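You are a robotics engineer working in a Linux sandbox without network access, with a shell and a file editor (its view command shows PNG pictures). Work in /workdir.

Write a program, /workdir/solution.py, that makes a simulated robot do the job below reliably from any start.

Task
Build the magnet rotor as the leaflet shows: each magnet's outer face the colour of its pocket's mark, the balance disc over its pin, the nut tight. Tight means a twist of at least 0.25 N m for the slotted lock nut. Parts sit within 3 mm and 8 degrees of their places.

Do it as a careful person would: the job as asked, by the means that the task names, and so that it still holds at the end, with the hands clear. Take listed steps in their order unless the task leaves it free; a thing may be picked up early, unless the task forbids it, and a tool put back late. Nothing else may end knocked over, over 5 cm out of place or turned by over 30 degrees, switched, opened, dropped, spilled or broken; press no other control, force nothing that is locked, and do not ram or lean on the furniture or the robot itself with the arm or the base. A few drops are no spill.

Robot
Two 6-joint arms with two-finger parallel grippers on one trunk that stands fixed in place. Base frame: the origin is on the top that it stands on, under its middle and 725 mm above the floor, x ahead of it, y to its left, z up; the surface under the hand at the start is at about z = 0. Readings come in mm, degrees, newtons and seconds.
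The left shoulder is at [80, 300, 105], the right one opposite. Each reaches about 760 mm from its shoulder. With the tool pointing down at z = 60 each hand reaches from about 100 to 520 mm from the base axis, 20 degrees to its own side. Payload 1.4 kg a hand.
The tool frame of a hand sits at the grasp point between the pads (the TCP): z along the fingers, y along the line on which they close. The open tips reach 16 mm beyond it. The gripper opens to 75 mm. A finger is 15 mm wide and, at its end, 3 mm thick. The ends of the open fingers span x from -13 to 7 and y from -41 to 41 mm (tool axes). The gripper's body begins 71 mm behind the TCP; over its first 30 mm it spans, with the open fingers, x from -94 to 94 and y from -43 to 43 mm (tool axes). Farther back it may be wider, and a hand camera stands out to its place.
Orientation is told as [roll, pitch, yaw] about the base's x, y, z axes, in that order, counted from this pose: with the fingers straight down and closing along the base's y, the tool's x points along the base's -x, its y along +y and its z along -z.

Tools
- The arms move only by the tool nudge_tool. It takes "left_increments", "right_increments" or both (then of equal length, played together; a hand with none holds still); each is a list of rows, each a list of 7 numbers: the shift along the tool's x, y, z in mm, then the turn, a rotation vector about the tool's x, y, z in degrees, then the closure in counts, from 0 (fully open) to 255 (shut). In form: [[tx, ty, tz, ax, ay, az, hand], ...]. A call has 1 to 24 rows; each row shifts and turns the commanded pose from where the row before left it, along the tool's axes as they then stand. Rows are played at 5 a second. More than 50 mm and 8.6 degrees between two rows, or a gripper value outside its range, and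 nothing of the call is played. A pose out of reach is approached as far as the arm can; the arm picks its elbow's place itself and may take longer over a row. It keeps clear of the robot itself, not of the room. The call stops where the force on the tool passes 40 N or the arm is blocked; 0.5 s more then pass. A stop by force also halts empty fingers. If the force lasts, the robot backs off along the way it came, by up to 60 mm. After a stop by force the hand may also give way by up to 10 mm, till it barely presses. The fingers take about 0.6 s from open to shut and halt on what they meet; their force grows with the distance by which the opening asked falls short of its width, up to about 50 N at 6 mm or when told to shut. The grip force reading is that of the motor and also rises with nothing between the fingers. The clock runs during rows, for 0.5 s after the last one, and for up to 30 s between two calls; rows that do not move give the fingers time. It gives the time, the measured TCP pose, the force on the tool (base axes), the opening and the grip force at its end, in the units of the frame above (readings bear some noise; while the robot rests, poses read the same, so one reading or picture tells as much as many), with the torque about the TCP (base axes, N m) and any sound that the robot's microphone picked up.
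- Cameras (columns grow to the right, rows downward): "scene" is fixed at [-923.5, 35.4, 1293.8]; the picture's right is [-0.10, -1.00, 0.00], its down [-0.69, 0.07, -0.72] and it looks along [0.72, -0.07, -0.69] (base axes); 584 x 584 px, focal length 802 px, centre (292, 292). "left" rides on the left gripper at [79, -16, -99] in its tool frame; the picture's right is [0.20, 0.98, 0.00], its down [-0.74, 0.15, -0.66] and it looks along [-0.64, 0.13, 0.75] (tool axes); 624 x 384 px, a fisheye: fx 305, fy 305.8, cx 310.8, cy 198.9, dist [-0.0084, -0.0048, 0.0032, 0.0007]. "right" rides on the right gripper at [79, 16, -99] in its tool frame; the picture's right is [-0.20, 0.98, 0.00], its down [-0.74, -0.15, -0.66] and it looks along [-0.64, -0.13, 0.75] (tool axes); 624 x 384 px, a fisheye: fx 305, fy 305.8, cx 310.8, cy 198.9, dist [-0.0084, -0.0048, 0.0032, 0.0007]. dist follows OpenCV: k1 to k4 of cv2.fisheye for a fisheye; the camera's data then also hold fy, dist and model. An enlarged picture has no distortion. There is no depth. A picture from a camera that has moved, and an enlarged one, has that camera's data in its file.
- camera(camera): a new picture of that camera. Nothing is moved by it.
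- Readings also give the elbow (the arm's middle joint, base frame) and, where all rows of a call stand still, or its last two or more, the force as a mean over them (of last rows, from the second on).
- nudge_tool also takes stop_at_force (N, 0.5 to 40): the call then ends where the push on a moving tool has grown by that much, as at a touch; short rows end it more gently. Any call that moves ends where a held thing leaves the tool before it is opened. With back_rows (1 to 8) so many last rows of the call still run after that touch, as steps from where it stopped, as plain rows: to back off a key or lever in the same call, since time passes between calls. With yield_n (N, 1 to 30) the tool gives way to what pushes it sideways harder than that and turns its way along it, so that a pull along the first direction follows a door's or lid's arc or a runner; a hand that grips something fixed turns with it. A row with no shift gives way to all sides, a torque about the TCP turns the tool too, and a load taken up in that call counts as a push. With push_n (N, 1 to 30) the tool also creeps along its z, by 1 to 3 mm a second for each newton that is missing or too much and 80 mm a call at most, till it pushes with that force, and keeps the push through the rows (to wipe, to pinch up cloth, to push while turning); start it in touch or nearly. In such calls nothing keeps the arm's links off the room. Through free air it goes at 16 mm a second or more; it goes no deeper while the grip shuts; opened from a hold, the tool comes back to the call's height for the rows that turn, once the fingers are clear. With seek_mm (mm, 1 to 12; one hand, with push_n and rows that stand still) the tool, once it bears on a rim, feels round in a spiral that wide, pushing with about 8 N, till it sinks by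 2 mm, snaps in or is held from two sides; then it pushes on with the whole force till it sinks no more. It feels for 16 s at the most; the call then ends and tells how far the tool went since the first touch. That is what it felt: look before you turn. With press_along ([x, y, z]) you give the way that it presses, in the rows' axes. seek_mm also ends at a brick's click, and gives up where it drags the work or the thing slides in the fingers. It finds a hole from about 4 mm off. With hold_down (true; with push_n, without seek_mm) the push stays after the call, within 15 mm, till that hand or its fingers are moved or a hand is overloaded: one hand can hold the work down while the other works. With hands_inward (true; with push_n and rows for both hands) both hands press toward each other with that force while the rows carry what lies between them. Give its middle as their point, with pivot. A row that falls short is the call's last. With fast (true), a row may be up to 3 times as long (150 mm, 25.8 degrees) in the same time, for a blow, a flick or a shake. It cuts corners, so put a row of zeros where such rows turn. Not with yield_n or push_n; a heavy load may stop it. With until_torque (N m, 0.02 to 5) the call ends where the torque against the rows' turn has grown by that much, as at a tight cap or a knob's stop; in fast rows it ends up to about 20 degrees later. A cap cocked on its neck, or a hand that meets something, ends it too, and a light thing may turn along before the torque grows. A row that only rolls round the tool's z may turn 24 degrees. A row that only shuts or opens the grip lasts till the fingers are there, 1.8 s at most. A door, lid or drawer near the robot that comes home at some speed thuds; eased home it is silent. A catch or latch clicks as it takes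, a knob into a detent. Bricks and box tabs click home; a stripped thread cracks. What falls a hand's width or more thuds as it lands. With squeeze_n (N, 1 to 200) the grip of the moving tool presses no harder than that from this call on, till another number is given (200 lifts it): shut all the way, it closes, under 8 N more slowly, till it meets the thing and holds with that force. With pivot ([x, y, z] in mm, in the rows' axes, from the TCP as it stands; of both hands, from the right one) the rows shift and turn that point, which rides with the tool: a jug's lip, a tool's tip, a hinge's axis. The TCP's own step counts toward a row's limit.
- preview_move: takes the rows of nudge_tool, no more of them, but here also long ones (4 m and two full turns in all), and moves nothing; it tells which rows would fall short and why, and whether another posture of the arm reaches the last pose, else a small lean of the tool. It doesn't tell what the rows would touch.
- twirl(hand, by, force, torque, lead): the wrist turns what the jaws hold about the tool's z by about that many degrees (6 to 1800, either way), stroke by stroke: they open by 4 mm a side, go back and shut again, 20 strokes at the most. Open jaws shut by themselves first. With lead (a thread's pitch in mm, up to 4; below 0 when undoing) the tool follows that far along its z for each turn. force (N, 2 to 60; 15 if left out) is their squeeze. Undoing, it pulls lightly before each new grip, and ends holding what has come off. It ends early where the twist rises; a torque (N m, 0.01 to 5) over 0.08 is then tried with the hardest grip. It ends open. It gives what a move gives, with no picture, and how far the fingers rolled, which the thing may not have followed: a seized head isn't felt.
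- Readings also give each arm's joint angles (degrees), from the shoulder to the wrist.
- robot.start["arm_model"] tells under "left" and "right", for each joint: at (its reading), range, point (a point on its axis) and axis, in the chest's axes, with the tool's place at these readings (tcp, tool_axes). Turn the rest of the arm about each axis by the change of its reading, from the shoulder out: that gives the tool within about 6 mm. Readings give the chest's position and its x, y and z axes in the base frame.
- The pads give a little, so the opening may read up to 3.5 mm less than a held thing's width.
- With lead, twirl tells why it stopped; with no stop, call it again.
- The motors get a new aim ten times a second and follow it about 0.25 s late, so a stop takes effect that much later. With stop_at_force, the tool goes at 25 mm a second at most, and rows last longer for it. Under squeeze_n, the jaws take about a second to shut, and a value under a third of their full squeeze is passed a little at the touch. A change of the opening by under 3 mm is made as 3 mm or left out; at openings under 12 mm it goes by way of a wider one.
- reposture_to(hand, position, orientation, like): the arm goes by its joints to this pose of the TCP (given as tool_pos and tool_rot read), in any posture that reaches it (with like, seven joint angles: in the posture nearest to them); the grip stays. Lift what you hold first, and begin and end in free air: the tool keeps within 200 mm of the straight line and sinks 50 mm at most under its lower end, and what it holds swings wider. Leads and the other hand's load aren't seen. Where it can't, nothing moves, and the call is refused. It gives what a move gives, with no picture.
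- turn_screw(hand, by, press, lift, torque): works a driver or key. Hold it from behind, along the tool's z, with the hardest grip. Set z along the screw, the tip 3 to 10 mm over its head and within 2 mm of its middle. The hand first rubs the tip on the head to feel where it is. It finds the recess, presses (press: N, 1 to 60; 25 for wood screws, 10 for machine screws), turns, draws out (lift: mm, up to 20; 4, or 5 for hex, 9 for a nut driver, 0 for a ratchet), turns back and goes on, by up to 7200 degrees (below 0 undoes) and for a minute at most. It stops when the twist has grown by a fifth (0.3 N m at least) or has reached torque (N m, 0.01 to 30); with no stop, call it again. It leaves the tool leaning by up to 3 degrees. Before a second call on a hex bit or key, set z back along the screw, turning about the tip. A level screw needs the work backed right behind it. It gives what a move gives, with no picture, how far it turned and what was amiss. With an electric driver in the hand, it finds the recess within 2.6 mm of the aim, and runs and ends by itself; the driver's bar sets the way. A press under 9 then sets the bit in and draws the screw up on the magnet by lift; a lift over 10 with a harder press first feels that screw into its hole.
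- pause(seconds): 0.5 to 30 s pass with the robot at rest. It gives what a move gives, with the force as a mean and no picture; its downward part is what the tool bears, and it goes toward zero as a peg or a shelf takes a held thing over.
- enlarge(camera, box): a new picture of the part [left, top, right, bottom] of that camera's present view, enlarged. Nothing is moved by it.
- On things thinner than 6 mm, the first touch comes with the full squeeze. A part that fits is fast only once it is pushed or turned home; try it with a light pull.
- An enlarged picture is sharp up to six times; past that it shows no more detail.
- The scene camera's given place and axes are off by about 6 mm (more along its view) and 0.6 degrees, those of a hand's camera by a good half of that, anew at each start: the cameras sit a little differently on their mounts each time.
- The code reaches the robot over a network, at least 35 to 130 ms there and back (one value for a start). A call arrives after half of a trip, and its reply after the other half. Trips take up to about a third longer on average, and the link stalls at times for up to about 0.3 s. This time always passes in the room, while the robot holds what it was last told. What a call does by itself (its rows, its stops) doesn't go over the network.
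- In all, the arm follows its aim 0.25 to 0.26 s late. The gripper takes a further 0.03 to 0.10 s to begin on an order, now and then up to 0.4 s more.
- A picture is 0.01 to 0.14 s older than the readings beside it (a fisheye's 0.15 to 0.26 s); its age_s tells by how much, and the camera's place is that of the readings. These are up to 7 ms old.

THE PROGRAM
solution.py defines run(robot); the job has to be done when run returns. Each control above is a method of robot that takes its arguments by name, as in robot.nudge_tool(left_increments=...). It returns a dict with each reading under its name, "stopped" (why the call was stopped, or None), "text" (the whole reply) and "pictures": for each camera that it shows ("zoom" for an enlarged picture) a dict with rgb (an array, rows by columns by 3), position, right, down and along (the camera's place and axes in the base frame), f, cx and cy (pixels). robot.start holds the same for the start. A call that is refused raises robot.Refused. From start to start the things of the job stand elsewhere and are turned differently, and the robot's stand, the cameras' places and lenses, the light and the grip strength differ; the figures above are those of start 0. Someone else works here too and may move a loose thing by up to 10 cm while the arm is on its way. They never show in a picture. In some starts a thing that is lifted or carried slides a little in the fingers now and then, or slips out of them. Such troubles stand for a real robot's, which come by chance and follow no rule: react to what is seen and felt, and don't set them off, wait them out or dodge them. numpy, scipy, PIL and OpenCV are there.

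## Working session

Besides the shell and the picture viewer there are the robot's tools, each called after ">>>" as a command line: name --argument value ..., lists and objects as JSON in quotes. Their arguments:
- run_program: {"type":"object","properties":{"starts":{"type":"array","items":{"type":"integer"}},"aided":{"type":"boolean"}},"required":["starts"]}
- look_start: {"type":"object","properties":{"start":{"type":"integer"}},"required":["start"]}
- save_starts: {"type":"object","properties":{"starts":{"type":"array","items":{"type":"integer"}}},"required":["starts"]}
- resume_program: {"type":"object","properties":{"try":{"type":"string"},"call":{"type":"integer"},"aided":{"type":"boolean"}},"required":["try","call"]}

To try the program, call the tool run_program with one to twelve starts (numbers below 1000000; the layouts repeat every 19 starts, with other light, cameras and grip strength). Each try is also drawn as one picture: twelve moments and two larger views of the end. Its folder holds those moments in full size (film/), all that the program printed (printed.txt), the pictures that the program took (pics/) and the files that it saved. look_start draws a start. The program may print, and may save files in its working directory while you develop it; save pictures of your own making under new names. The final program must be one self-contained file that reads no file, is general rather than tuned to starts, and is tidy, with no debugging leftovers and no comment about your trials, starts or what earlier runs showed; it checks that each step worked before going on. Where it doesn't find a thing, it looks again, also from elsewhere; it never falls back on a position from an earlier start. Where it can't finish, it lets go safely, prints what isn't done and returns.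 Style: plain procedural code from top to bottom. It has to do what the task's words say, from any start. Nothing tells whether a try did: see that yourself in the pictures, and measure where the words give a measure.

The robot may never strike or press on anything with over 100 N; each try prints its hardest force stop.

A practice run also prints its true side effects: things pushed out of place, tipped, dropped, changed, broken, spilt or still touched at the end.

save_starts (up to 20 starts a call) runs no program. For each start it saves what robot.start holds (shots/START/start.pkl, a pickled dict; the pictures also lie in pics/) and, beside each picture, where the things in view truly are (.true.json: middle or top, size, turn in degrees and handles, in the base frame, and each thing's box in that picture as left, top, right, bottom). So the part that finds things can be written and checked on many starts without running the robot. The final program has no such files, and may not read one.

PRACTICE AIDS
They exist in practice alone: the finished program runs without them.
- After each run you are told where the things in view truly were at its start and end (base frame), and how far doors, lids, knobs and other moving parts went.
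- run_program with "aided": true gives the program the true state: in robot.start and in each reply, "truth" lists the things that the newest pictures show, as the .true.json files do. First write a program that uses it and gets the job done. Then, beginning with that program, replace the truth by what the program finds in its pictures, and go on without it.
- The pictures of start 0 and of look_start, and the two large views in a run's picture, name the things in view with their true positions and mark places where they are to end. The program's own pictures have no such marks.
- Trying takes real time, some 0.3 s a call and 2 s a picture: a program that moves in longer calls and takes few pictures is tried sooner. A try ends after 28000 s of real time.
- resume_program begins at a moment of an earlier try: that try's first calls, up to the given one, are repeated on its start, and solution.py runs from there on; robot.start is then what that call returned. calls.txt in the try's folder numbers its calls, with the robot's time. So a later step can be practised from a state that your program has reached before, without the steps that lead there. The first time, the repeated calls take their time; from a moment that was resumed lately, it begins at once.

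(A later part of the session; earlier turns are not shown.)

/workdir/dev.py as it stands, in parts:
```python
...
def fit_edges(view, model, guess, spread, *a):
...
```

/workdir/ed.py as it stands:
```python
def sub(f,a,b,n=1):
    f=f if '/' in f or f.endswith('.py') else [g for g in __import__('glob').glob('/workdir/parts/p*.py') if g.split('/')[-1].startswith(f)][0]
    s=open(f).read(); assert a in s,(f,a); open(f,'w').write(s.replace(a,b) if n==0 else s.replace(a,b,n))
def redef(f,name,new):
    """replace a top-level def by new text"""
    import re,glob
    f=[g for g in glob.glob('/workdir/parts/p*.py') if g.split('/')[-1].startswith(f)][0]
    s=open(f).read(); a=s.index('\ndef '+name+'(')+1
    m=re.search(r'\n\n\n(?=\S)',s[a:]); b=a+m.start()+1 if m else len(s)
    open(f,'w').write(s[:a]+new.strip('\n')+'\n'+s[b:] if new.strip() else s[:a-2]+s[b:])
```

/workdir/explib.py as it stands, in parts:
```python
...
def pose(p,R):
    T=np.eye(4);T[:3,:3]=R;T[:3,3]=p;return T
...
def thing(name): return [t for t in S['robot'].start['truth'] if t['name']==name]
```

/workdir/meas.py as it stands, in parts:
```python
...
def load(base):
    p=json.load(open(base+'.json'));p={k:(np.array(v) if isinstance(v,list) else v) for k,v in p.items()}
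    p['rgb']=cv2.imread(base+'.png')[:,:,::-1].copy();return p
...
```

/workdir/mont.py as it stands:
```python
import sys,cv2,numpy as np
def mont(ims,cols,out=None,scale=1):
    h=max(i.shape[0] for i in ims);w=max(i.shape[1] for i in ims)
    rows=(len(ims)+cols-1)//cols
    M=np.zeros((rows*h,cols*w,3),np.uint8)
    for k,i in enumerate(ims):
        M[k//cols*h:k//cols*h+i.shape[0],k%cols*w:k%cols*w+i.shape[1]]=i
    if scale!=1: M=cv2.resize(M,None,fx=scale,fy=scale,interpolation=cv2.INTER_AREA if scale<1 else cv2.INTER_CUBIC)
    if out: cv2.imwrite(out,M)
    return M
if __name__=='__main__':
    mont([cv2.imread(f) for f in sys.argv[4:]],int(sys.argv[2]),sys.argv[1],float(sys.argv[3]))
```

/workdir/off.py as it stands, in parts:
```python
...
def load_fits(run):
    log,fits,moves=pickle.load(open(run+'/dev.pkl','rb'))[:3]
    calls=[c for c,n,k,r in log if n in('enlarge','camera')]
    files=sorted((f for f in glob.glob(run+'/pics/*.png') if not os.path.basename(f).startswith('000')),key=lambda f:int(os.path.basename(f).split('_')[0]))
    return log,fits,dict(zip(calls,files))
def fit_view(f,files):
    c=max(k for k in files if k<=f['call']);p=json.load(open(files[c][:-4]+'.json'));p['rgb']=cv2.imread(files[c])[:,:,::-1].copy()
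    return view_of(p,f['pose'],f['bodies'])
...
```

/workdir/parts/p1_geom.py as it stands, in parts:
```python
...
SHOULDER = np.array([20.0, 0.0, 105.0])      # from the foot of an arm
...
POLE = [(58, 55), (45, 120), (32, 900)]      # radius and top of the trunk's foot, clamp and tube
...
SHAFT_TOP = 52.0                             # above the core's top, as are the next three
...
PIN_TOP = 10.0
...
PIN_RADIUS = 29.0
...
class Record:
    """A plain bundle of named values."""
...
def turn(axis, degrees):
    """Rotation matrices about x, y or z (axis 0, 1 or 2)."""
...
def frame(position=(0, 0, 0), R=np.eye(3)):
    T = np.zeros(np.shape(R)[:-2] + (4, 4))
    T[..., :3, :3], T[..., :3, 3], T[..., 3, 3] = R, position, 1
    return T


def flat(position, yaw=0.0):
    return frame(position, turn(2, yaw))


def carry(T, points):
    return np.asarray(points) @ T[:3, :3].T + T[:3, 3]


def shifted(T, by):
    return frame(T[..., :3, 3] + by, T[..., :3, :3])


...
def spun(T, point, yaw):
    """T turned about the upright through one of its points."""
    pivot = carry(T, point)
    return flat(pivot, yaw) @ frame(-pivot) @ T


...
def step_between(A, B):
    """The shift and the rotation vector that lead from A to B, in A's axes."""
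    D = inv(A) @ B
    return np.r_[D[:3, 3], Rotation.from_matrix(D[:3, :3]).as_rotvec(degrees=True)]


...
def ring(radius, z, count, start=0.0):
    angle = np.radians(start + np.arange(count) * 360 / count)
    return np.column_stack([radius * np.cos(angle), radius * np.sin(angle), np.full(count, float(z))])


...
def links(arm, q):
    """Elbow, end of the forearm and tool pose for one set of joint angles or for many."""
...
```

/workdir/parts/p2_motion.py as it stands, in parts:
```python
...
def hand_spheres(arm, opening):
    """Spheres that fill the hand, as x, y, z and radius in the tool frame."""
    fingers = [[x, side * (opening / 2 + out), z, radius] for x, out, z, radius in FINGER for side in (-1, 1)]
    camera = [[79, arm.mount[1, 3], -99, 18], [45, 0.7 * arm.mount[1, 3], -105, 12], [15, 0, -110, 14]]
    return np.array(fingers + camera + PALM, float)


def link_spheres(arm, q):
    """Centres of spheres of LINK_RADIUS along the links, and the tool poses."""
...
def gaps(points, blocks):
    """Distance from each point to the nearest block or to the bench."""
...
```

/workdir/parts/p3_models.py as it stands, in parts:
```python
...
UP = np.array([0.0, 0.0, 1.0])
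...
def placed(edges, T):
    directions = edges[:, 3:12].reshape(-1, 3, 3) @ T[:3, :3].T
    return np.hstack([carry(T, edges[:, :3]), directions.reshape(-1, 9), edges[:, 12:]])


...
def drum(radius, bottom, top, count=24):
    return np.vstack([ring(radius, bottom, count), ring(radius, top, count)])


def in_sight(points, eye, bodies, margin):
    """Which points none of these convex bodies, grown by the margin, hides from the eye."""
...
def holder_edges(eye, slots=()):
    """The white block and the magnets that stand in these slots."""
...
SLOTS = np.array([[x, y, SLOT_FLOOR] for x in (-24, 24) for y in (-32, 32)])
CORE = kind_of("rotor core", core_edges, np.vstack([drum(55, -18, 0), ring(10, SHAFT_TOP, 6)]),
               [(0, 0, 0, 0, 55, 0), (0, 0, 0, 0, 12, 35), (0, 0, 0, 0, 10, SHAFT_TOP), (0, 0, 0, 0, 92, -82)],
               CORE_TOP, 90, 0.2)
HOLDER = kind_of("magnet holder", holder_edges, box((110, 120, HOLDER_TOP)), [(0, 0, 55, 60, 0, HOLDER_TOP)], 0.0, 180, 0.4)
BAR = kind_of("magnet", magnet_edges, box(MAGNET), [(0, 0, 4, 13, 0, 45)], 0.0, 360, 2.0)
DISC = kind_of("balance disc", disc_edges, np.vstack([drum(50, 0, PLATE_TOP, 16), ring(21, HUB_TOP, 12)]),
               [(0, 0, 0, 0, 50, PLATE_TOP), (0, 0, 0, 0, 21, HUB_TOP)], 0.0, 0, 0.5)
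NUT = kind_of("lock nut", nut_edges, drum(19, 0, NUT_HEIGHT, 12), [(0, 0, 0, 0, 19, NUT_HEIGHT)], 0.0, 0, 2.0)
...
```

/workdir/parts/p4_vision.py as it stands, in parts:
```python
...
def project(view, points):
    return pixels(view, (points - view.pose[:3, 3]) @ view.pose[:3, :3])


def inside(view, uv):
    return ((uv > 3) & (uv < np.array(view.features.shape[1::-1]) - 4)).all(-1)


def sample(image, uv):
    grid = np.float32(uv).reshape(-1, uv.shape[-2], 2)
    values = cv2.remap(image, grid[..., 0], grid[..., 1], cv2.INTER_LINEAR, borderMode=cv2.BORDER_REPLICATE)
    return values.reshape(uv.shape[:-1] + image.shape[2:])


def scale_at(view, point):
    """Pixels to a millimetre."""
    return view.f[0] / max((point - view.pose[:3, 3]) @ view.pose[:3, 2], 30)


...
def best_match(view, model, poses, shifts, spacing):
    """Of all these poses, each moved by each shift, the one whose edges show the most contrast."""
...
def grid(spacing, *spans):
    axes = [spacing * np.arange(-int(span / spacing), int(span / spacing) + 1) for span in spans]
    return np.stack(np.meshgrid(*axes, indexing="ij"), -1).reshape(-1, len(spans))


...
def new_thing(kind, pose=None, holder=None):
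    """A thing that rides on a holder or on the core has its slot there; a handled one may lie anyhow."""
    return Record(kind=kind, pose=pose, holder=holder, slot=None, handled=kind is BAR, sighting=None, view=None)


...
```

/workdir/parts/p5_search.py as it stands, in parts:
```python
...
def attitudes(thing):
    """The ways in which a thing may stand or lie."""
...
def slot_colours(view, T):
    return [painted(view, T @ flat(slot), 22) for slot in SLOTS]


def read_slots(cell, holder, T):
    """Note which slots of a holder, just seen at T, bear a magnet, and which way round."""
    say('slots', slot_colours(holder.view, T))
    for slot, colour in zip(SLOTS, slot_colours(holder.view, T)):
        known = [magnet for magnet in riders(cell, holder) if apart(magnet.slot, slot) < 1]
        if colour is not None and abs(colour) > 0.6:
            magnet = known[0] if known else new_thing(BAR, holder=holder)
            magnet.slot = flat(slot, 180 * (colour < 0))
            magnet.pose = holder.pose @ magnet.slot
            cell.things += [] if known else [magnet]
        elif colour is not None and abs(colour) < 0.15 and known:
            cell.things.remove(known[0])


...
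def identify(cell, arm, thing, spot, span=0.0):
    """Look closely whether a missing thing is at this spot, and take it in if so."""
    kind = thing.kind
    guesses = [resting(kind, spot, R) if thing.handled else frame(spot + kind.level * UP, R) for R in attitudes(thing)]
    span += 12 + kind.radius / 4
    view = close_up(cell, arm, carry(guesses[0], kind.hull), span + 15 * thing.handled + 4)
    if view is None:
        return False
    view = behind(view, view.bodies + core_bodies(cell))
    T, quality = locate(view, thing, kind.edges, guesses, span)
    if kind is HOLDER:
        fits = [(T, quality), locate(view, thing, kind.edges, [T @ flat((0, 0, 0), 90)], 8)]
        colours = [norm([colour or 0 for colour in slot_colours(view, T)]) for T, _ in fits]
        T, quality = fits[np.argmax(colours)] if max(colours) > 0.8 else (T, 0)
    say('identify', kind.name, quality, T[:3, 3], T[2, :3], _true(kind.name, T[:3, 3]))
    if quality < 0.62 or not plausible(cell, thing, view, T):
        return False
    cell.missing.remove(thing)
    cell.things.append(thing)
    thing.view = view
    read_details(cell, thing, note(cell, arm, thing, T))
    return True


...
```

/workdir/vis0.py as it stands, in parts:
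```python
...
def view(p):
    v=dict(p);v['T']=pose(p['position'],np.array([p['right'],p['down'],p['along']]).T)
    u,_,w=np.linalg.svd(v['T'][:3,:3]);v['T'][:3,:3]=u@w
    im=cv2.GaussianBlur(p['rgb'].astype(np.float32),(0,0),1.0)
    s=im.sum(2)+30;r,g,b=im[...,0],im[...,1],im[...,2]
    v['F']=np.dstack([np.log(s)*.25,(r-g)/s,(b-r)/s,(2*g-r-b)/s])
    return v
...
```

View /workdir/tmp/m.png

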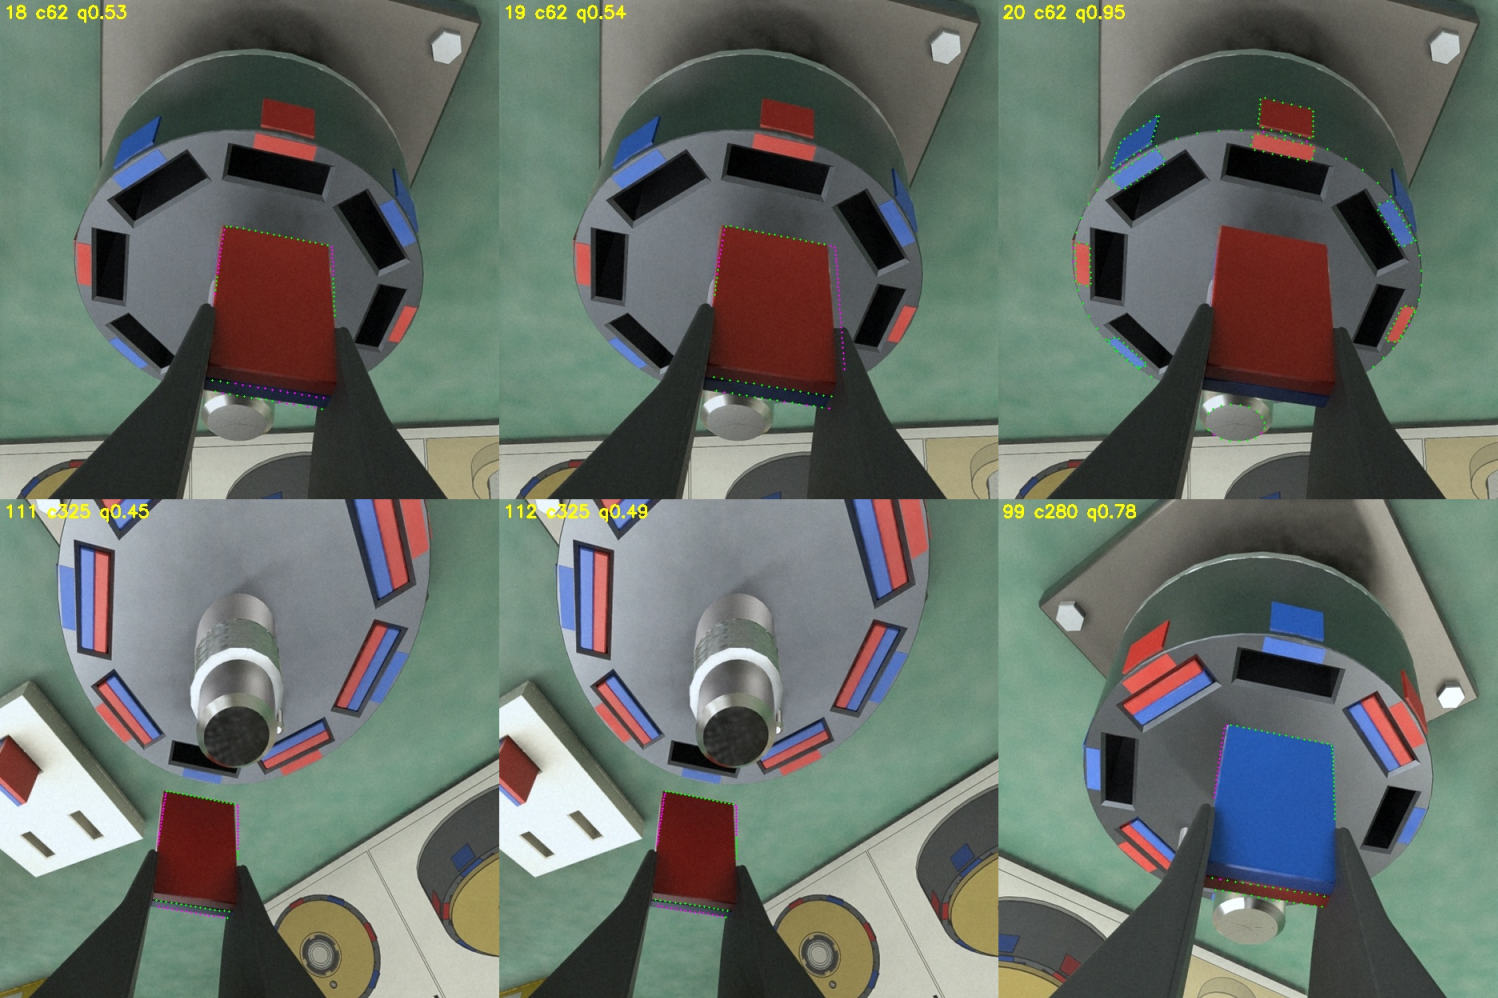

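```bash
cd /workdir && cat > t22.py <<'EOF'
from off import *
import off
# need hold for each in-hand fit: recover from view.bodies[4] (hull of load) at the time
for run in ('021_start14','021_start3','021_start1','021_start10','020_start0'):
    log,fits,files=load_fits('runs/'+run)
    moves=pickle.load(open('runs/'+run+'/dev.pkl','rb'))[2]
    print('==',run)
    last=-99
    for k,f in enumerate(fits):
        m=[m for m in moves if m[0]<=f['call']]
        if not m or m[-1][8]!='magnet' or f['guess'][2,2]>0: continue
        if f['call']-last<22: continue
        # the next core fit holds the load body
        g=[g for g in fits[k:k+3] if g['guess'][2,2]>0 and g['call']==f['call']]
        if not g: continue
        last=f['call']
        hull=g[0]['bodies'][4]
        A=BAR.hull-BAR.hull.mean(0);B=hull-hull.mean(0)
        u,s,vt=np.linalg.svd(B.T@A);R=u@np.diag([1,1,np.linalg.det(u@vt)])@vt
        L=frame(hull.mean(0)-R@BAR.hull.mean(0),R)
        T=f['guess'];hold=inv(T)@L
        v=fit_view(f,files)
        model=lambda eye: placed(BAR.edges(carry(inv(hold),eye)),hold)
        S,q=fit_edges(v,model,T,(1,.5,1,1.5,1.5,1.5))
        tip=carry(inv(T)@S@hold,[0,0,0])-hold[:3,3]
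        print(f['n'],f['call'],m[-1][1][0],'edge' if abs(hold[1,1])>.7 else 'face',round(f['q'],2),round(q,2),step_between(T,S),'tip',tip)
EOF
python t22.py | head -90
```

```text
== 021_start14
18 62 l edge 0.53 0.78 [-0.23 -0.48  0.29  1.44  0.12  0.09] tip [-0.15 -1.47  0.26]
36 85 l edge 0.56 0.78 [-0.28 -0.67  0.34  1.36  0.17  0.22] tip [-0.16 -1.61  0.3 ]
58 134 l edge 0.4 0.96 [ 0.33 -0.05 -0.41  0.29 -0.11  0.19] tip [ 0.23 -0.28 -0.4 ]
70 175 l edge 1.0 1.0 [ 0.11 -0.03  0.04 -0.22 -0.24 -0.12] tip [-0.08  0.17 -0.01]
76 197 l edge 1.0 1.0 [ 0.13 -0.01  0.01 -0.21 -0.33 -0.32] tip [-0.13  0.21 -0.05]
84 227 r edge 0.75 0.8 [ 0.11 -0.12 -0.05  0.33 -0.27 -0.02] tip [-0.08 -0.36  0.03]
92 255 l edge 0.73 0.78 [ 0.07 -0.11 -0.1   0.7   0.05 -0.01] tip [ 0.11 -0.67 -0.11]
99 280 l edge 0.78 0.84 [ 0.21 -0.02  0.19 -0.36 -0.48  0.11] tip [-0.18  0.28  0.25]
105 303 l edge 0.83 0.83 [ 0.13 -0.07  0.24 -0.4  -0.36  0.01] tip [-0.16  0.26  0.28]
111 325 l edge 0.45 0.64 [ 0.78 -0.06  0.63  1.25  0.03 -0.29] tip [ 0.8  -1.1   0.62]
119 353 l face 0.95 0.95 [ 0.   -0.2   0.26 -0.6  -0.21 -0.26] tip [-0.16  0.18  0.32]
127 375 l edge 1.0 1.0 [ 0.04 -0.01 -0.05 -0.15 -0.12 -0.25] tip [-0.05  0.18 -0.08]
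135 403 l edge 1.0 1.0 [ 0.03 -0.02 -0.04  0.03 -0.09 -0.09] tip [-0.04 -0.02 -0.07]
== 021_start3
43 100 l face 0.99 0.99 [ 0.27 -0.08 -0.13 -0.3   0.36  0.12] tip [ 0.52  0.17 -0.25]
49 123 l face 0.97 0.98 [ 0.39  0.01 -0.29  0.05  0.47 -0.03] tip [ 0.73 -0.04 -0.45]
57 147 r edge 1.0 0.73 [ 0.04  0.05 -0.13 -0.26 -0.04 -0.13] tip [ 0.01  0.22 -0.12]
69 182 r edge 0.47 0.77 [-0.    0.07 -0.03  0.03  0.04 -0.11] tip [ 0.03  0.02 -0.03]
76 204 r edge 0.95 0.8 [ 0.01  0.03 -0.08 -0.01  0.06 -0.07] tip [ 0.06  0.03 -0.09]
82 230 l edge 0.33 0.79 [ 0.62 -0.18  1.65  0.11 -2.9  -0.01] tip [-1.52 -0.26  2.36]
90 259 l face 0.99 0.97 [-0.02  0.05  0.03  0.15 -0.33 -0.16] tip [-0.25 -0.1   0.12]
96 282 l face 1.0 1.0 [ 0.05 -0.08 -0.05  0.17  0.01  0.13] tip [ 0.06 -0.17 -0.06]
102 308 r edge 1.0 0.85 [ 0.1   0.06  0.12 -0.04 -0.22 -0.07] tip [-0.06  0.09  0.14]
110 336 r edge 0.83 0.81 [ 0.08  0.04  0.1  -0.21 -0.31 -0.09] tip [-0.16  0.19  0.16]
121 375 l edge 0.36 0.72 [-0.08 -0.2   0.02 -0.14  0.17  0.1 ] tip [ 0.04 -0.07 -0.03]
129 409 l edge 0.05 0.25 [-0.41 -0.28  0.03  0.6  -0.23 -0.17] tip [-0.58 -0.78  0.1 ]
135 435 r edge 0.42 1.0 [-0.15 -0.05  0.02 -0.1   0.18  0.18] tip [-0.    0.09 -0.03]
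146 458 r edge 0.75 1.0 [-0.03 -0.02 -0.06  0.   -0.16  0.01] tip [-0.16 -0.02 -0.01]
156 481 r edge 0.72 0.67 [ 0.02  0.03 -0.18 -0.1   0.11 -0.08] tip [ 0.1   0.09 -0.21]
162 503 r edge 0.6 0.85 [-0.02  0.06  0.   -0.16 -0.37  0.01] tip [-0.32  0.19  0.11]
170 529 r edge 0.71 0.65 [ 0.03 -0.   -0.1  -0.16 -0.15  0.11] tip [-0.1   0.16 -0.05]
180 556 r edge 0.7 1.0 [-0.03 -0.04  0.02  0.01 -0.34  0.19] tip [-0.31  0.    0.11]
192 581 r edge 0.71 0.62 [-0.   -0.   -0.04 -0.02 -0.33  0.03] tip [-0.27  0.03  0.05]
200 605 r edge 0.7 0.63 [-0.    0.02 -0.06 -0.09 -0.11  0.12] tip [-0.1   0.12 -0.02]
212 634 r edge 0.71 0.65 [-0.   -0.   -0.04 -0.04 -0.29  0.06] tip [-0.24  0.05  0.04]
216 659 r edge 0.22 0.83 [-0.02  0.02 -0.04  0.07 -0.04 -0.38] tip [-0.05 -0.12 -0.03]
229 699 l edge 0.75 0.75 [ 0.03  0.04  0.43 -0.1  -0.52 -0.01] tip [-0.3   0.1   0.64]
239 721 l edge 0.77 0.77 [-0.    0.02  0.34 -0.11 -0.38  0.03] tip [-0.25  0.1   0.49]
251 772 l edge 0.47 0.77 [-0.18 -0.34  0.16  0.08  0.24  0.08] tip [-0.   -0.37  0.1 ]
267 796 l edge 0.62 0.66 [ 0.11  0.01 -0.16 -0.07  0.29  0.13] tip [ 0.33  0.1  -0.24]
274 818 l edge 0.24 0.48 [-0.04  0.   -0.05 -0.15 -0.11  0.19] tip [-0.12  0.16 -0.02]
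== 021_start1
46 82 r edge 0.82 0.85 [ 0.1  -0.05 -0.11 -0.29 -0.11 -0.05] tip [ 0.01  0.17 -0.1 ]
54 108 r edge 0.95 0.95 [ 0.03 -0.04 -0.09 -0.09 -0.3   0.27] tip [-0.2   0.06 -0.07]
60 130 r edge 0.99 0.99 [ 0.11  0.05  0.02  0.04 -0.2   0.07] tip [-0.04  0.01 -0.01]
70 157 r face 0.94 0.93 [-0.06 -0.04 -0.11 -0.28  0.37 -0.05] tip [ 0.22  0.16 -0.17]
79 185 r edge 0.05 0.82 [-0.08  0.12  0.1   0.17  0.06  0.12] tip [-0.02 -0.    0.09]
88 212 r edge 0.78 0.82 [ 0.08 -0.02  0.13  0.43 -0.3   0.26] tip [-0.16 -0.33  0.16]
133 292 r edge 0.88 0.85 [ 0.24 -0.11 -0.1  -0.3  -0.17 -0.16] tip [ 0.1   0.11 -0.08]
141 320 r edge 0.86 0.86 [ 0.23 -0.09 -0.01  0.18 -0.23  0.24] tip [ 0.05 -0.2   0.01]
148 344 r edge 0.71 0.71 [ 0.03  0.02 -0.04 -0.01 -0.08  0.03] tip [-0.04  0.04 -0.02]
158 369 r edge 0.73 0.73 [-0.01  0.08 -0.02  0.19  0.31 -0.18] tip [ 0.23 -0.11 -0.09]
171 404 r edge 0.28 0.99 [-0.    0.1  -0.01 -0.03  0.05  0.11] tip [ 0.04  0.1  -0.  ]
== 021_start10
22 69 r edge 0.7 0.99 [ 0.31 -0.08 -0.3   0.51 -0.27  0.3 ] tip [ 0.1  -0.46 -0.27]
30 91 r edge 0.93 1.0 [-0.19 -0.18  0.27  0.06 -0.31  0.24] tip [-0.44 -0.21  0.3 ]
38 115 r edge 0.94 0.94 [-0.01  0.   -0.05 -0.16 -0.18  0.2 ] tip [-0.16  0.14 -0.03]
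48 144 r edge 1.0 1.0 [ 0.07 -0.    0.05  0.17 -0.19 -0.02] tip [-0.07 -0.13  0.01]
58 178 r face 0.97 0.98 [ 0.01 -0.07  0.11 -0.36 -0.53 -0.39] tip [-0.36  0.06  0.27]
72 201 r face 0.98 0.99 [ 0.09 -0.12  0.01 -0.47 -0.38 -0.28] tip [-0.17  0.13  0.12]
82 232 r edge 0.09 0.71 [ 0.    0.06  0.05 -0.08 -0.01 -0.36] tip [-0.01  0.07  0.05]
91 254 r edge 0.56 0.81 [ 0.05 -0.   -0.01  0.22 -0.23 -0.27] tip [-0.13 -0.21  0.02]
103 283 r edge 0.84 0.83 [ 0.14 -0.09 -0.11 -0.08 -0.12 -0.12] tip [ 0.05 -0.04 -0.1 ]
111 308 r edge 0.74 0.97 [-0.09  0.28  0.1  -0.45  1.58 -0.54] tip [1.14 0.75 0.47]
121 336 r face 0.91 0.96 [ 0.45 -0.06  0.45 -0.32 -0.21 -0.2 ] tip [0.3  0.11 0.52]
== 020_start0
17 59 r edge 0.89 0.83 [ 0.52 -0.05  0.   -0.64 -0.7  -0.06] tip [-0.05  0.47  0.06]
26 85 r edge 0.74 0.79 [ 0.16 -0.06  0.01  0.03 -0.28 -0.11] tip [-0.07 -0.09  0.03]
36 116 r edge 0.99 0.99 [ 0.15 -0.01 -0.07  0.2  -0.21  0.17] tip [-0.02 -0.18 -0.1 ]
48 141 r edge 0.99 0.99 [ 0.12  0.01 -0.01  0.22 -0.22  0.19] tip [-0.05 -0.19 -0.04]
58 163 r face 0.96 0.99 [ 0.55  0.05  0.45 -0.17 -0.14 -0.16] tip [0.45 0.12 0.5 ]
66 186 r face 0.94 0.93 [ 0.23 -0.04  0.14 -0.21 -0.19  0.08] tip [0.09 0.13 0.2 ]
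74 213 r edge 0.6 0.67 [ 0.06 -0.08 -0.06  0.22 -0.05  0.28] tip [ 0.03 -0.23 -0.06]
84 240 r edge 0.27 0.93 [ 0.26  0.03 -0.36 -0.29 -0.05 -0.14] tip [ 0.22  0.24 -0.36]
95 271 r edge 0.83 0.83 [ 0.13 -0.07 -0.02  0.05 -0.34 -0.04] tip [-0.13 -0.11  0.03]
104 303 r edge 1.0 1.0 [ 0.08  0.01 -0.06  0.25 -0.18 -0.04] tip [-0.05 -0.17 -0.11]
```

```bash
cd /workdir && python - <<'EOF'
from ed import *
redef('p4','locate','''
def locate(view, thing, model, guesses, span):
    """Fit a thing within a span of one of these poses. Returns its pose and the quality of the fit.

    An arm that is not yet calibrated misjudges the distance, so nearer and farther are tried as well.
    """
    spacing, tilt = max(2.0, span / 12), 8 if thing.handled else 4
    shifts = np.pad(grid(spacing, span, span), ((0, 0), (0, 1)))
    spread = (20, 20, 15, tilt, tilt, 10 if thing.kind.period else 0.01)
    ray, fits = guesses[0][:3, 3] - view.pose[:3, 3], []
    for farther in (0,) if thing.handled else (0, -0.04, 0.04, -0.08, 0.08, -0.12, 0.12):
        guess = best_match(view, model, [shifted(T, farther * ray) for T in guesses], shifts, spacing)
        fits.append(fit_edges(view, model, guess, spread, (2 * spacing, 3, 2, 1.2, 0.8)))
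        if fits[-1][1] > 0.8:
            break
    return max(fits, key=lambda fit: fit[1])
''')
EOF
cat > t23.py <<'EOF'
from off import *
import re,time
K={k.name:k for k in (CORE,HOLDER,DISC,NUT)}
for run in sys.argv[1:]:
    run=glob.glob('runs/'+run)[0]
    log,fits,files=load_fits(run)
    print('==',run)
    for l in open(run+'/dev.txt'):
        m=re.match(r'\[(\d+) \d+\] identify (rotor core|magnet holder|balance disc|lock nut) ([\d.]+)',l)
        if not m or int(m[1])>60: continue
        c=int(m[1]);kind=K[m[2]]
        f=[f for f in fits if f['call']==c][0]
        v=fit_view(f,files);thing=new_thing(kind)
        spot=f['guess'][:3,3]*[1,1,0]
        t=time.time()
        guesses=[frame(spot+kind.level*UP,R) for R in attitudes(thing)]
        T,q=locate(v,thing,kind.edges,guesses,12+kind.radius/4)
        extra=''
        if kind is HOLDER:
            T2,q2=locate(v,thing,kind.edges,[T@flat((0,0,0),90)],8)
            fm=lambda T:[None if c is None else round(float(c),1) for c in slot_colours(v,T)]
            extra=f'{fm(T)} | {q2:.2f} {fm(T2)}'
        print(c,kind.name,m[3],f'-> {q:.2f}',T[:3,3].round(),f'{np.degrees(np.arccos(T[2,2])):.1f}',extra,f'{time.time()-t:.1f}s')
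EOF
python t23.py 021_start1 021_start3 021_start14
```

```text
== runs/021_start1
13 magnet holder 0.58 -> 0.73 [ 531. -327.  -31.] 3.6 [-0.2, -0.1, 0.5, -0.4] | 0.64 [0.8, -0.9, -0.9, 1.0] 12.8s
14 magnet holder 0.59 -> 0.73 [ 530. -326.  -30.] 3.5 [-0.2, -0.1, 0.5, -0.4] | 0.63 [0.8, -0.9, -0.9, 0.9] 10.7s
17 rotor core 0.45 -> 0.96 [ 334. -184.  126.] 3.3  1.8s
18 magnet holder 0 -> 0.74 [ 526. -338.    2.] 2.9 [-0.0, -0.1, 0.3, -0.4] | 0.63 [0.9, -0.9, -0.8, 0.9] 7.0s
19 magnet holder 0.61 -> 0.91 [ 206. -102.   20.] 3.3 [-0.9, -1.0, 0.9, -1.0] | 0.78 [-0.3, 0.1, -0.0, -0.2] 3.8s
20 magnet holder 0 -> 0.66 [ 500. -307.   35.] 3.1 [0.6, -0.7, -0.8, 0.8] | 0.72 [0.4, -0.3, 0.1, 0.0] 9.6s
21 magnet holder 0.61 -> 0.92 [ 206. -101.   19.] 3.3 [-0.9, -1.0, 0.9, -1.0] | 0.79 [-0.3, 0.1, -0.0, -0.2] 3.3s
22 lock nut 0.47 -> 0.90 [ 534. -481.   39.] 3.7  0.2s
26 rotor core 0.43 -> 0.94 [ 355. -181.  130.] 6.1  1.8s
27 magnet holder 0 -> 0.64 [ 518. -295.   54.] 3.6 [0.5, -0.7, -1.0, 1.0] | 0.66 [0.0, 0.0, 0.0, 0.0] 8.0s
28 magnet holder 0 -> 0.97 [230. -98.  20.] 6.0 [-1.0, -1.0, 1.0, -0.9] | 0.77 [0.0, 0.0, 0.0, 0.0] 3.4s
29 magnet holder 0 -> 0.67 [ 518. -295.   54.] 4.4 [0.7, -1.0, -1.0, 1.0] | 0.66 [0.0, 0.0, 0.0, 0.0] 11.7s
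30 magnet holder 0.57 -> 0.97 [230. -98.  20.] 6.0 [-1.0, -1.0, 1.0, -0.9] | 0.77 [0.0, 0.0, 0.0, 0.0] 5.0s
31 balance disc 0.34 -> 0.49 [ 33. -10.  31.] 6.0  0.7s
32 lock nut 0.36 -> 0.81 [ 558. -475.   55.] 6.2  0.6s
35 magnet holder 0.83 -> 0.83 [226. -57.   0.] 4.3 [-0.7, -0.4, 1.0, -0.6] | 0.76 [-0.2, 0.1, -0.0, 0.0] 2.0s
36 balance disc 0.85 -> 0.86 [187.  74. -13.] 2.7  0.1s
40 rotor core 0.94 -> 0.94 [ 343. -181.   97.] 3.1  0.8s
41 magnet holder 0.86 -> 0.86 [ 495. -273.    4.] 0.1 [0.9, -1.0, -0.8, 1.0] | 0.77 [0.0, 0.0, 0.0, 0.0] 1.9s
42 lock nut 0.80 -> 0.81 [ 538. -446.   -4.] 0.7  0.1s
== runs/021_start3
11 magnet holder 0.62 -> 0.66 [467. 116. -37.] 6.1 [-1.0, -1.0, 1.0, -1.0] | 0.61 [-0.0, 0.1, 0.2, 0.2] 10.3s
12 magnet holder 0.65 -> 0.82 [467. 117. -38.] 5.6 [-1.0, -1.0, 1.0, -1.0] | 0.80 [-0.0, 0.1, 0.2, 0.2] 5.4s
15 rotor core 0.32 -> 0.94 [364.  -4.  79.] 3.2  2.9s
16 magnet holder 0 -> 0.12 [382. -76.  -3.] 1.4 [0.0, 0.0, 0.0, 0.0] | 0.14 [0.0, -0.0, -0.1, 0.0] 9.8s
17 balance disc 0.85 -> 0.84 [ 709. -127.  -24.] 3.4  0.1s
20 rotor core 0.94 -> 0.94 [368. -17. 103.] 1.9  0.9s
21 lock nut 0.94 -> 0.94 [ 160. -163.   -2.] 1.2  0.1s
25 magnet holder 0 -> 0.80 [522.  90.  31.] 2.7 [-0.8, -1.0, 0.3, -0.9] | 0.73 [0.0, -0.1, 0.0, 0.0] 3.6s
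26 magnet holder 1.00 -> 1.00 [164.  -9.   9.] 2.7 [None, 1.0, 1.0, -1.0] | 0.83 [0.0, None, 0.2, -0.2] 2.0s
== runs/021_start14
11 balance disc 0.85 -> 0.85 [552. 471.  -3.] 2.5  0.1s
14 magnet holder 0.93 -> 0.93 [355. 370.   3.] 0.5 [-1.0, -1.0, 1.0, -1.0] | 0.71 [0.0, -0.1, 0.0, 0.0] 1.4s
15 magnet holder 0.91 -> 0.91 [237.  -2.   3.] 2.2 [0.9, -0.9, -1.0, 0.8] | 0.68 [-0.3, 0.1, 0.1, 0.1] 1.5s
19 rotor core 0.85 -> 0.85 [337. 168.  96.] 1.5  1.1s
20 lock nut 0.76 -> 0.81 [  97. -120.    8.] 0.8  0.5s
```

```bash
cd /workdir && python - <<'EOF'
from ed import *
sub('p4',"if fits[-1][1] > 0.8:","if not 0.2 < fits[-1][1] < 0.8:")
sub('p5','''def read_slots(''','''def fit_holder(view, holder, T):
    """A holder's outline is nearly square, so its magnets decide how it stands. Returns its pose and the fit's quality."""
    turned = locate(view, holder, holder_edges, [T @ flat((0, 0, 0), 90)], 8)[0]
    T = max(T, turned, key=lambda T: norm([colour or 0 for colour in slot_colours(view, T)]))
    slots = [slot for slot, colour in zip(SLOTS, slot_colours(view, T)) if abs(colour or 0) > 0.3]
    if not slots:
        return T, 0.0
    return locate(view, holder, lambda eye: holder_edges(eye, slots), [spun(T, (0, 0, 0), yaw) for yaw in (-4, 0, 4)], 12)


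def read_slots(''')
sub('p5','''        fits = [(T, quality), locate(view, thing, kind.edges, [T @ flat((0, 0, 0), 90)], 8)]
        colours = [norm([colour or 0 for colour in slot_colours(view, T)]) for T, _ in fits]
        T, quality = fits[np.argmax(colours)] if max(colours) > 0.8 else (T, 0)
''','''        T, quality = fit_holder(view, thing, T)
''')
sub('t23.py','''            T2,q2=locate(v,thing,kind.edges,[T@flat((0,0,0),90)],8)
''','''            T2,q2=fit_holder(v,thing,T)
''')
sub('t23.py',"{fm(T)} | {q2:.2f} {fm(T2)}","| {q2:.2f} {T2[:3,3].round()} {fm(T2)}")
sub('t23.py',"if not m or int(m[1])>60: continue","if not m or int(m[1])>60 or m[2]!='magnet holder': continue")
EOF
python t23.py 021_start1 021_start3 021_start14 021_start10 020_start0
```

```text
== runs/021_start1
13 magnet holder 0.58 -> 0.73 [ 531. -327.  -31.] 3.6 | 0.84 [ 499. -276.   15.] [0.9, -0.8, -0.9, 0.9] 9.6s
14 magnet holder 0.59 -> 0.73 [ 530. -326.  -30.] 3.5 | 0.84 [ 499. -276.   15.] [0.9, -0.9, -0.9, 0.9] 10.7s
18 magnet holder 0 -> 0.74 [ 526. -338.    2.] 2.9 | 0.90 [ 497. -302.   40.] [0.9, -0.9, -0.8, 0.9] 11.1s
19 magnet holder 0.61 -> 0.91 [ 206. -102.   20.] 3.3 | 0.98 [ 206. -101.   20.] [-0.9, -1.0, 0.9, -1.0] 4.7s
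20 magnet holder 0 -> 0.66 [ 500. -307.   35.] 3.1 | 0.88 [ 498. -301.   40.] [0.9, -0.9, -0.8, 0.9] 9.2s
21 magnet holder 0.61 -> 0.92 [ 206. -101.   19.] 3.3 | 0.98 [ 206. -101.   20.] [-0.9, -1.0, 0.9, -1.0] 3.2s
27 magnet holder 0 -> 0.64 [ 518. -295.   54.] 3.6 | 0.86 [ 520. -297.   54.] [1.0, -1.0, -1.0, 1.0] 9.3s
28 magnet holder 0 -> 0.97 [230. -98.  20.] 6.0 | 0.97 [230. -98.  19.] [-1.0, -1.0, 1.0, -0.9] 4.0s
29 magnet holder 0 -> 0.67 [ 518. -295.   54.] 4.4 | 0.85 [ 519. -296.   54.] [1.0, -1.0, -1.0, 1.0] 10.3s
30 magnet holder 0.57 -> 0.97 [230. -98.  20.] 6.0 | 0.98 [230. -98.  19.] [-1.0, -1.0, 1.0, -0.9] 5.2s
35 magnet holder 0.83 -> 0.83 [226. -57.   0.] 4.3 | 0.99 [226. -62. -10.] [-0.9, -0.9, 0.9, -0.9] 3.1s
41 magnet holder 0.86 -> 0.86 [ 495. -273.    4.] 0.1 | 0.84 [ 495. -273.    4.] [0.9, -1.0, -0.8, 1.0] 2.9s
== runs/021_start3
11 magnet holder 0.62 -> 0.66 [467. 116. -37.] 6.1 | 0.80 [468. 115. -39.] [-1.0, -1.0, 1.0, -1.0] 11.6s
12 magnet holder 0.65 -> 0.82 [467. 117. -38.] 5.6 | 0.93 [468. 116. -39.] [-1.0, -1.0, 1.0, -1.0] 6.9s
16 magnet holder 0 -> 0.12 [382. -76.  -3.] 1.4 | 0.00 [389. -70.  -5.] [0.0, -0.0, -0.1, 0.0] 1.8s
25 magnet holder 0 -> 0.80 [522.  90.  31.] 2.7 | 0.92 [531.  89.  21.] [-0.9, -1.0, 0.8, -1.0] 3.9s
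26 magnet holder 1.00 -> 1.00 [164.  -9.   9.] 2.7 | 0.97 [164.  -9.   9.] [None, 1.0, 1.0, -1.0] 1.8s
== runs/021_start14
14 magnet holder 0.93 -> 0.93 [355. 370.   3.] 0.5 | 0.90 [355. 370.   2.] [-1.0, -1.0, 1.0, -1.0] 1.9s
15 magnet holder 0.91 -> 0.91 [237.  -2.   3.] 2.2 | 0.98 [237.  -0.   5.] [1.0, -1.0, -1.0, 1.0] 1.7s
== runs/021_start10
14 magnet holder 0.78 -> 0.77 [ 509. -238.    9.] 1.0 | 0.78 [ 509. -238.    9.] [0.7, -0.7, -0.7, 1.0] 10.0s
15 magnet holder 0.89 -> 0.90 [290.   1.   2.] 0.6 | 0.96 [290.   2.   3.] [-0.8, -0.8, 0.9, -0.8] 1.9s
== runs/020_start0
14 magnet holder 0.78 -> 0.78 [ 511. -223.    7.] 0.5 | 0.84 [ 511. -224.    6.] [1.0, -1.0, -1.0, 0.9] 7.9s
25 magnet holder 1.00 -> 1.00 [268.  26.   2.] 0.6 | 0.88 [268.  26.   2.] [-0.6, -0.6, 1.0, -0.6] 2.2s
```

```bash
cd /workdir && cat > t24.py <<'EOF'
from off import *
import re
def pin_show(view, T):
    """How strongly the picture varies where a pin would stand in front of the core's plain top; None if hidden."""
    points = carry(T, np.vstack([ring(r, z, 8) for r in (1.2, 2.5) for z in np.arange(1, PIN_TOP + 0.1, 1.5)]) + [PIN_RADIUS, 0, 0])
    eye = view.pose[:3, 3]
    local, local_eye = carry(inv(T), points), carry(inv(T), eye)
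    backdrop = local + (local - local_eye) * local[:, 2:] / (local_eye[2] - local[:, 2:])
    shaft = drum(13.5, 0, SHAFT_TOP + 1, 12)
    uv = project(view, points)
    clear = (norm(backdrop[:, :2], axis=1) < 36) & in_sight(backdrop, local_eye, [shaft], 0) & inside(view, uv) & in_sight(points, eye, view.bodies, 2)
    if clear.sum() < 20:
        return None
    light = np.log(view.features[..., 0]); s = scale_at(view, T[:3, 3])
    detail = abs(cv2.GaussianBlur(light, (0, 0), 0.2 * s) - cv2.GaussianBlur(light, (0, 0), 1.2 * s))
    return sample(detail, uv[clear]).mean()
for run in sys.argv[1:]:
    run=glob.glob('runs/'+run)[0]
    log,fits,files=load_fits(run)
    print('==',run)
    for l in open(run+'/dev.txt'):
        m=re.match(r'\[(\d+) \d+\] pin (.*)',l)
        if not m: continue
        c=int(m[1])
        f=[f for f in fits if f['call']==c]
        if not f: continue
        f=f[-1]
        if f['q']<.55: continue
        v=fit_view(f,files)
        r=[pin_show(v,f['T']@flat((0,0,0),a)) for a in (0,90,180,270)]
        print(c,round(f['q'],2),round(scale_at(v,f['T'][:3,3]),1),[None if x is None else round(100*float(x),1) for x in r])
EOF
python t24.py 021_start1 021_start3 021_start14 021_start10 020_start0; ls runs | wc -l; ls runs/*/dev.pkl | tail -30 | tr '\n' ' '
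```

```text
== runs/021_start1
62 0.93 3.3 [None, 0.2, 0.3, 0.2]
64 0.9 3.2 [14.2, 0.3, 0.2, 2.5]
66 0.85 3.2 [None, 1.3, 1.7, 0.6]
== runs/021_start3
67 0.94 3.3 [1.4, 0.4, 0.3, 10.0]
69 0.88 3.3 [0.9, None, 0.4, 12.3]
71 0.86 3.2 [None, 0.5, 2.4, 13.2]
73 0.93 3.3 [None, 0.2, 0.8, 12.0]
75 0.93 3.2 [0.3, None, 0.2, 14.2]
77 0.84 3.2 [4.1, 1.6, 0.4, 13.2]
79 0.96 3.3 [2.0, 0.4, 0.4, 9.8]
81 0.88 3.3 [0.9, None, 0.3, 12.7]
83 0.87 3.3 [None, 0.4, 1.8, 13.4]
== runs/021_start14
46 0.96 3.4 [0.8, 0.8, 0.5, None]
48 0.87 3.2 [6.0, 0.6, 0.8, 11.8]
50 0.87 3.2 [0.8, 1.1, 1.3, None]
== runs/021_start10
41 0.91 3.3 [None, 0.2, 0.3, 0.3]
43 0.86 3.2 [None, 1.4, 1.6, 1.0]
45 0.88 3.2 [16.6, 0.7, 0.2, None]
== runs/020_start0
41 0.93 3.3 [17.0, 0.3, 0.2, 0.4]
43 0.87 3.2 [None, 1.3, 1.6, 0.9]
45 0.89 3.3 [17.4, 0.6, 0.1, None]
43
runs/011_start8/dev.pkl runs/012_start8/dev.pkl runs/013_start8/dev.pkl runs/014_start201/dev.pkl runs/014_start202/dev.pkl runs/014_start203/dev.pkl runs/015_start1/dev.pkl runs/017_start1/dev.pkl runs/018_start0/dev.pkl runs/018_start8/dev.pkl runs/019_start0/dev.pkl runs/020_start0/dev.pkl runs/021_start1/dev.pkl runs/021_start10/dev.pkl runs/021_start14/dev.pkl runs/021_start3/dev.pkl 
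```

```bash
cd /workdir && cat > t25.py <<'EOF'
from off import *
log,fits,moves=pickle.load(open('runs/021_start10/dev.pkl','rb'))[:3]
arm=Record(name='left',foot=np.array([60.,300,0]),errors=np.zeros(9),mount=frame((79,-16,-99)),load=None)
for m in moves:
    if m[0] in (354,355,356,361,366,367,368,373,377,378,379,380):
        for nm,q in (('cmd',m[5] if m[0] not in (355,356,361,367,368,373) else m[4][-1]),('read',m[6])):
            centres,T=link_spheres(arm,q[None]);sp=hand_spheres(arm,56);pts=carry(T[0],sp[:,:3])
            pole=[[0,0,0,0,0,r,-50,t] for r,t in POLE];foot=[[60,300,0,0,0,55,-50,250]]
            g1=gaps(pts,pole)-sp[:,3];g2=gaps(pts,foot)-sp[:,3]
            print(m[0],nm,q.round(),T[0,:3,3].round(),'hand-pole %.0f %s'%(g1.min(),sp[g1.argmin()]),'hand-foot %.0f'%g2.min(),'links-pole %.0f %d'%(gaps(centres,pole).min()-48,gaps(centres,pole).argmin()))
EOF
python t25.py; python - <<'EOF'
import pickle
s=pickle.load(open('/workdir/shots/10/start.pkl','rb'))
print([k for k in s])
print(s['arm_model']['left'])
EOF
```

```text
354 cmd [-123.  -45.  154.   49.   33.   58.] [ 29. 141.  44.] hand-pole 27 [ 5.  29.5 14.   2. ] hand-foot 27 links-pole 82 8
354 read [-123.  -45.  153.   50.   33.   58.] [ 27. 139.  50.] hand-pole 32 [ 5.  29.5 14.   2. ] hand-foot 32 links-pole 83 8
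355 cmd [-123.  -44.  159.   43.   33.   58.] [ 29. 141.  22.] hand-pole 5 [ 5.  29.5 14.   2. ] hand-foot 5 links-pole 82 8
355 read [-123.  -45.  155.   47.   33.   58.] [ 28. 138.  41.] hand-pole 23 [ 5.  29.5 14.   2. ] hand-foot 23 links-pole 82 8
356 cmd [-122.  -44.  158.   43.   33.   57.] [ 30. 141.  23.] hand-pole 6 [ 5.  29.5 14.   2. ] hand-foot 6 links-pole 81 8
356 read [-123.  -45.  155.   47.   33.   58.] [ 28. 138.  41.] hand-pole 23 [ 5.  29.5 14.   2. ] hand-foot 23 links-pole 82 8
361 cmd [-122.  -44.  158.   43.   33.   57.] [ 30. 141.  23.] hand-pole 6 [ 5.  29.5 14.   2. ] hand-foot 6 links-pole 81 8
361 read [-123.  -45.  155.   47.   33.   58.] [ 28. 139.  41.] hand-pole 23 [ 5.  29.5 14.   2. ] hand-foot 23 links-pole 82 8
366 cmd [-126.  -30.  146.   59.   39.   87.] [ 28. 138.  48.] hand-pole 30 [ 5.  29.5 14.   2. ] hand-foot 30 links-pole 71 8
366 read [-126.  -30.  147.   59.   38.   87.] [ 27. 139.  47.] hand-pole 29 [ 5.  29.5 14.   2. ] hand-foot 29 links-pole 71 8
367 cmd [-126.  -28.  151.   53.   38.   87.] [ 26. 140.  24.] hand-pole 7 [ 5.  29.5 14.   2. ] hand-foot 7 links-pole 70 8
367 read [-126.  -30.  148.   57.   38.   87.] [ 26. 139.  38.] hand-pole 21 [ 5.  29.5 14.   2. ] hand-foot 21 links-pole 71 8
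368 cmd [-126.  -28.  151.   53.   38.   86.] [ 28. 139.  26.] hand-pole 8 [ 5.  29.5 14.   2. ] hand-foot 8 links-pole 69 8
368 read [-126.  -30.  148.   57.   38.   87.] [ 26. 139.  38.] hand-pole 21 [ 5.  29.5 14.   2. ] hand-foot 21 links-pole 71 8
373 cmd [-126.  -28.  151.   53.   38.   86.] [ 28. 139.  26.] hand-pole 8 [ 5.  29.5 14.   2. ] hand-foot 8 links-pole 69 8
373 read [-126.  -30.  148.   57.   38.   87.] [ 26. 139.  38.] hand-pole 20 [ 5.  29.5 14.   2. ] hand-foot 20 links-pole 71 8
378 cmd [-125.  -24.  143.   64.   38.   99.] [ 28. 139.  48.] hand-pole 30 [ 5.  29.5 14.   2. ] hand-foot 30 links-pole 62 8
378 read [-125.  -24.  143.   64.   37.   99.] [ 28. 140.  46.] hand-pole 29 [ 5.  29.5 14.   2. ] hand-foot 29 links-pole 61 8
379 cmd [-125.  -21.  147.   58.   39.   99.] [ 31. 138.  25.] hand-pole 8 [ 5.  29.5 14.   2. ] hand-foot 8 links-pole 61 8
379 read [-125.  -21.  147.   58.   38.   99.] [ 28. 138.  26.] hand-pole 9 [ 5.  29.5 14.   2. ] hand-foot 9 links-pole 61 8
380 cmd [-125.  -21.  147.   58.   39.   99.] [ 31. 138.  25.] hand-pole 8 [ 5.  29.5 14.   2. ] hand-foot 8 links-pole 61 8
380 read [-125.  -21.  147.   58.   38.   99.] [ 28. 139.  26.] hand-pole 9 [ 5.  29.5 14.   2. ] hand-foot 9 links-pole 61 8
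['stopped', 'text', 'time', 'left_tool_pos', 'left_tool_rot', 'left_force', 'left_moment', 'left_width', 'left_gripper_force', 'left_joint angles', 'left_elbow', 'right_tool_pos', 'right_tool_rot', 'right_force', 'right_moment', 'right_width', 'right_gripper_force', 'right_joint angles', 'right_elbow', 'chest position', 'chest axes', 'pictures', 'arm_model']
{'at': [0.5, 3.74, 0.0, 100.07, 76.42, 89.71, 0.6], 'range': [[-148.0, 173.0], [-88.0, 118.0], [0.0, 0.0], [2.0, 175.0], [-88.0, 88.0], [2.0, 178.0], [-118.0, 118.0]], 'point': [[60.0, 300.0, -40.9], [80.0, 299.8, 0.0], [80.0, 299.8, 0.0], [97.2, 299.6, 263.5], [349.4, 297.4, 263.3], [388.6, 297.1, 189.1], [349.0, 297.3, 154.0]], 'axis': [[0.0, 0.0, -1.0], [0.0088, 1.0, 0.0], [0.0, 0.0, 0.0], [0.0088, 1.0, 0.0], [0.0088, 1.0, 0.0], [1.0, -0.0088, -0.0041], [0.0041, 0.005, 1.0]], 'slides': [False, False, False, False, False, False, False], 'tcp': [304.5, 296.6, 23.1], 'tool_axes': [[-1.0, -0.0017, 0.0041], [-0.0018, 1.0, -0.005], [-0.0041, -0.005, -1.0]]}
```

```bash
cd /workdir && cat > t25.py <<'EOF'
from off import *
arm=Record(name='left',foot=np.array([60.,300,0]),errors=np.zeros(9),mount=frame((79,-16,-99)),load=None)
def rep(tag,q,w=56):
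    q=np.array(q,float)
    centres,T=link_spheres(arm,q[None]);sp=hand_spheres(arm,w);pts=carry(T[0],sp[:,:3])
    pts=np.vstack([pts,centres[0,-3:]]);rad=np.r_[sp[:,3],48,48,48]
    el=links(arm,q)[0];sh=arm.foot+turn(2,q[0])@SHOULDER
    d=(el-sh)/norm(el-sh);t=((pts-sh)@d).clip(0,264);g=norm(pts-sh-t[:,None]*d,axis=1)-rad
    gf=np.hypot(*(pts[:,:2]-arm.foot[:2]).T)-rad
    k=np.argsort(g)[:2];kf=np.argsort(gf)[:2]
    print(tag,q,'upper',[(int(i),int(g[i]),int(t[i])) for i in k],'axis',[(int(i),int(gf[i]),int(pts[i,2])) for i in kf])
log,fits,moves=pickle.load(open('runs/021_start10/dev.pkl','rb'))[:3]
for m in moves:
    if m[0] in (356,368,380): rep(m[0],m[6].round(1))
print(len(hand_spheres(arm,56)),hand_spheres(arm,56)[32:])
EOF
python t25.py; grep -h "meet the robot" runs/*/dev.txt | grep -v "^\[3[567]" | cut -c1-200 | head
```

```text
356 [-122.8  -45.2  154.9   47.2   33.4   57.5] upper [(25, 77, 0), (36, 77, 0)] axis [(40, 35, 264), (41, 64, 196)]
368 [-126.2  -29.7  148.3   56.7   37.8   86.9] upper [(25, 75, 0), (36, 83, 0)] axis [(40, 85, 269), (41, 91, 195)]
380 [-125.3  -21.3  146.7   58.5   37.7   99.4] upper [(25, 81, 0), (27, 84, 0)] axis [(25, 96, 73), (27, 100, 91)]
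40 [[  79.   -16.   -99.    18. ]
 [  45.   -11.2 -105.    12. ]
 [  15.     0.  -110.    14. ]
 [ -22.   -24.   -82.    24. ]
 [ -22.    24.   -82.    24. ]
 [ -74.   -24.   -82.    24. ]
 [ -74.    24.   -82.    24. ]
 [ -44.     0.  -120.    42. ]]
```

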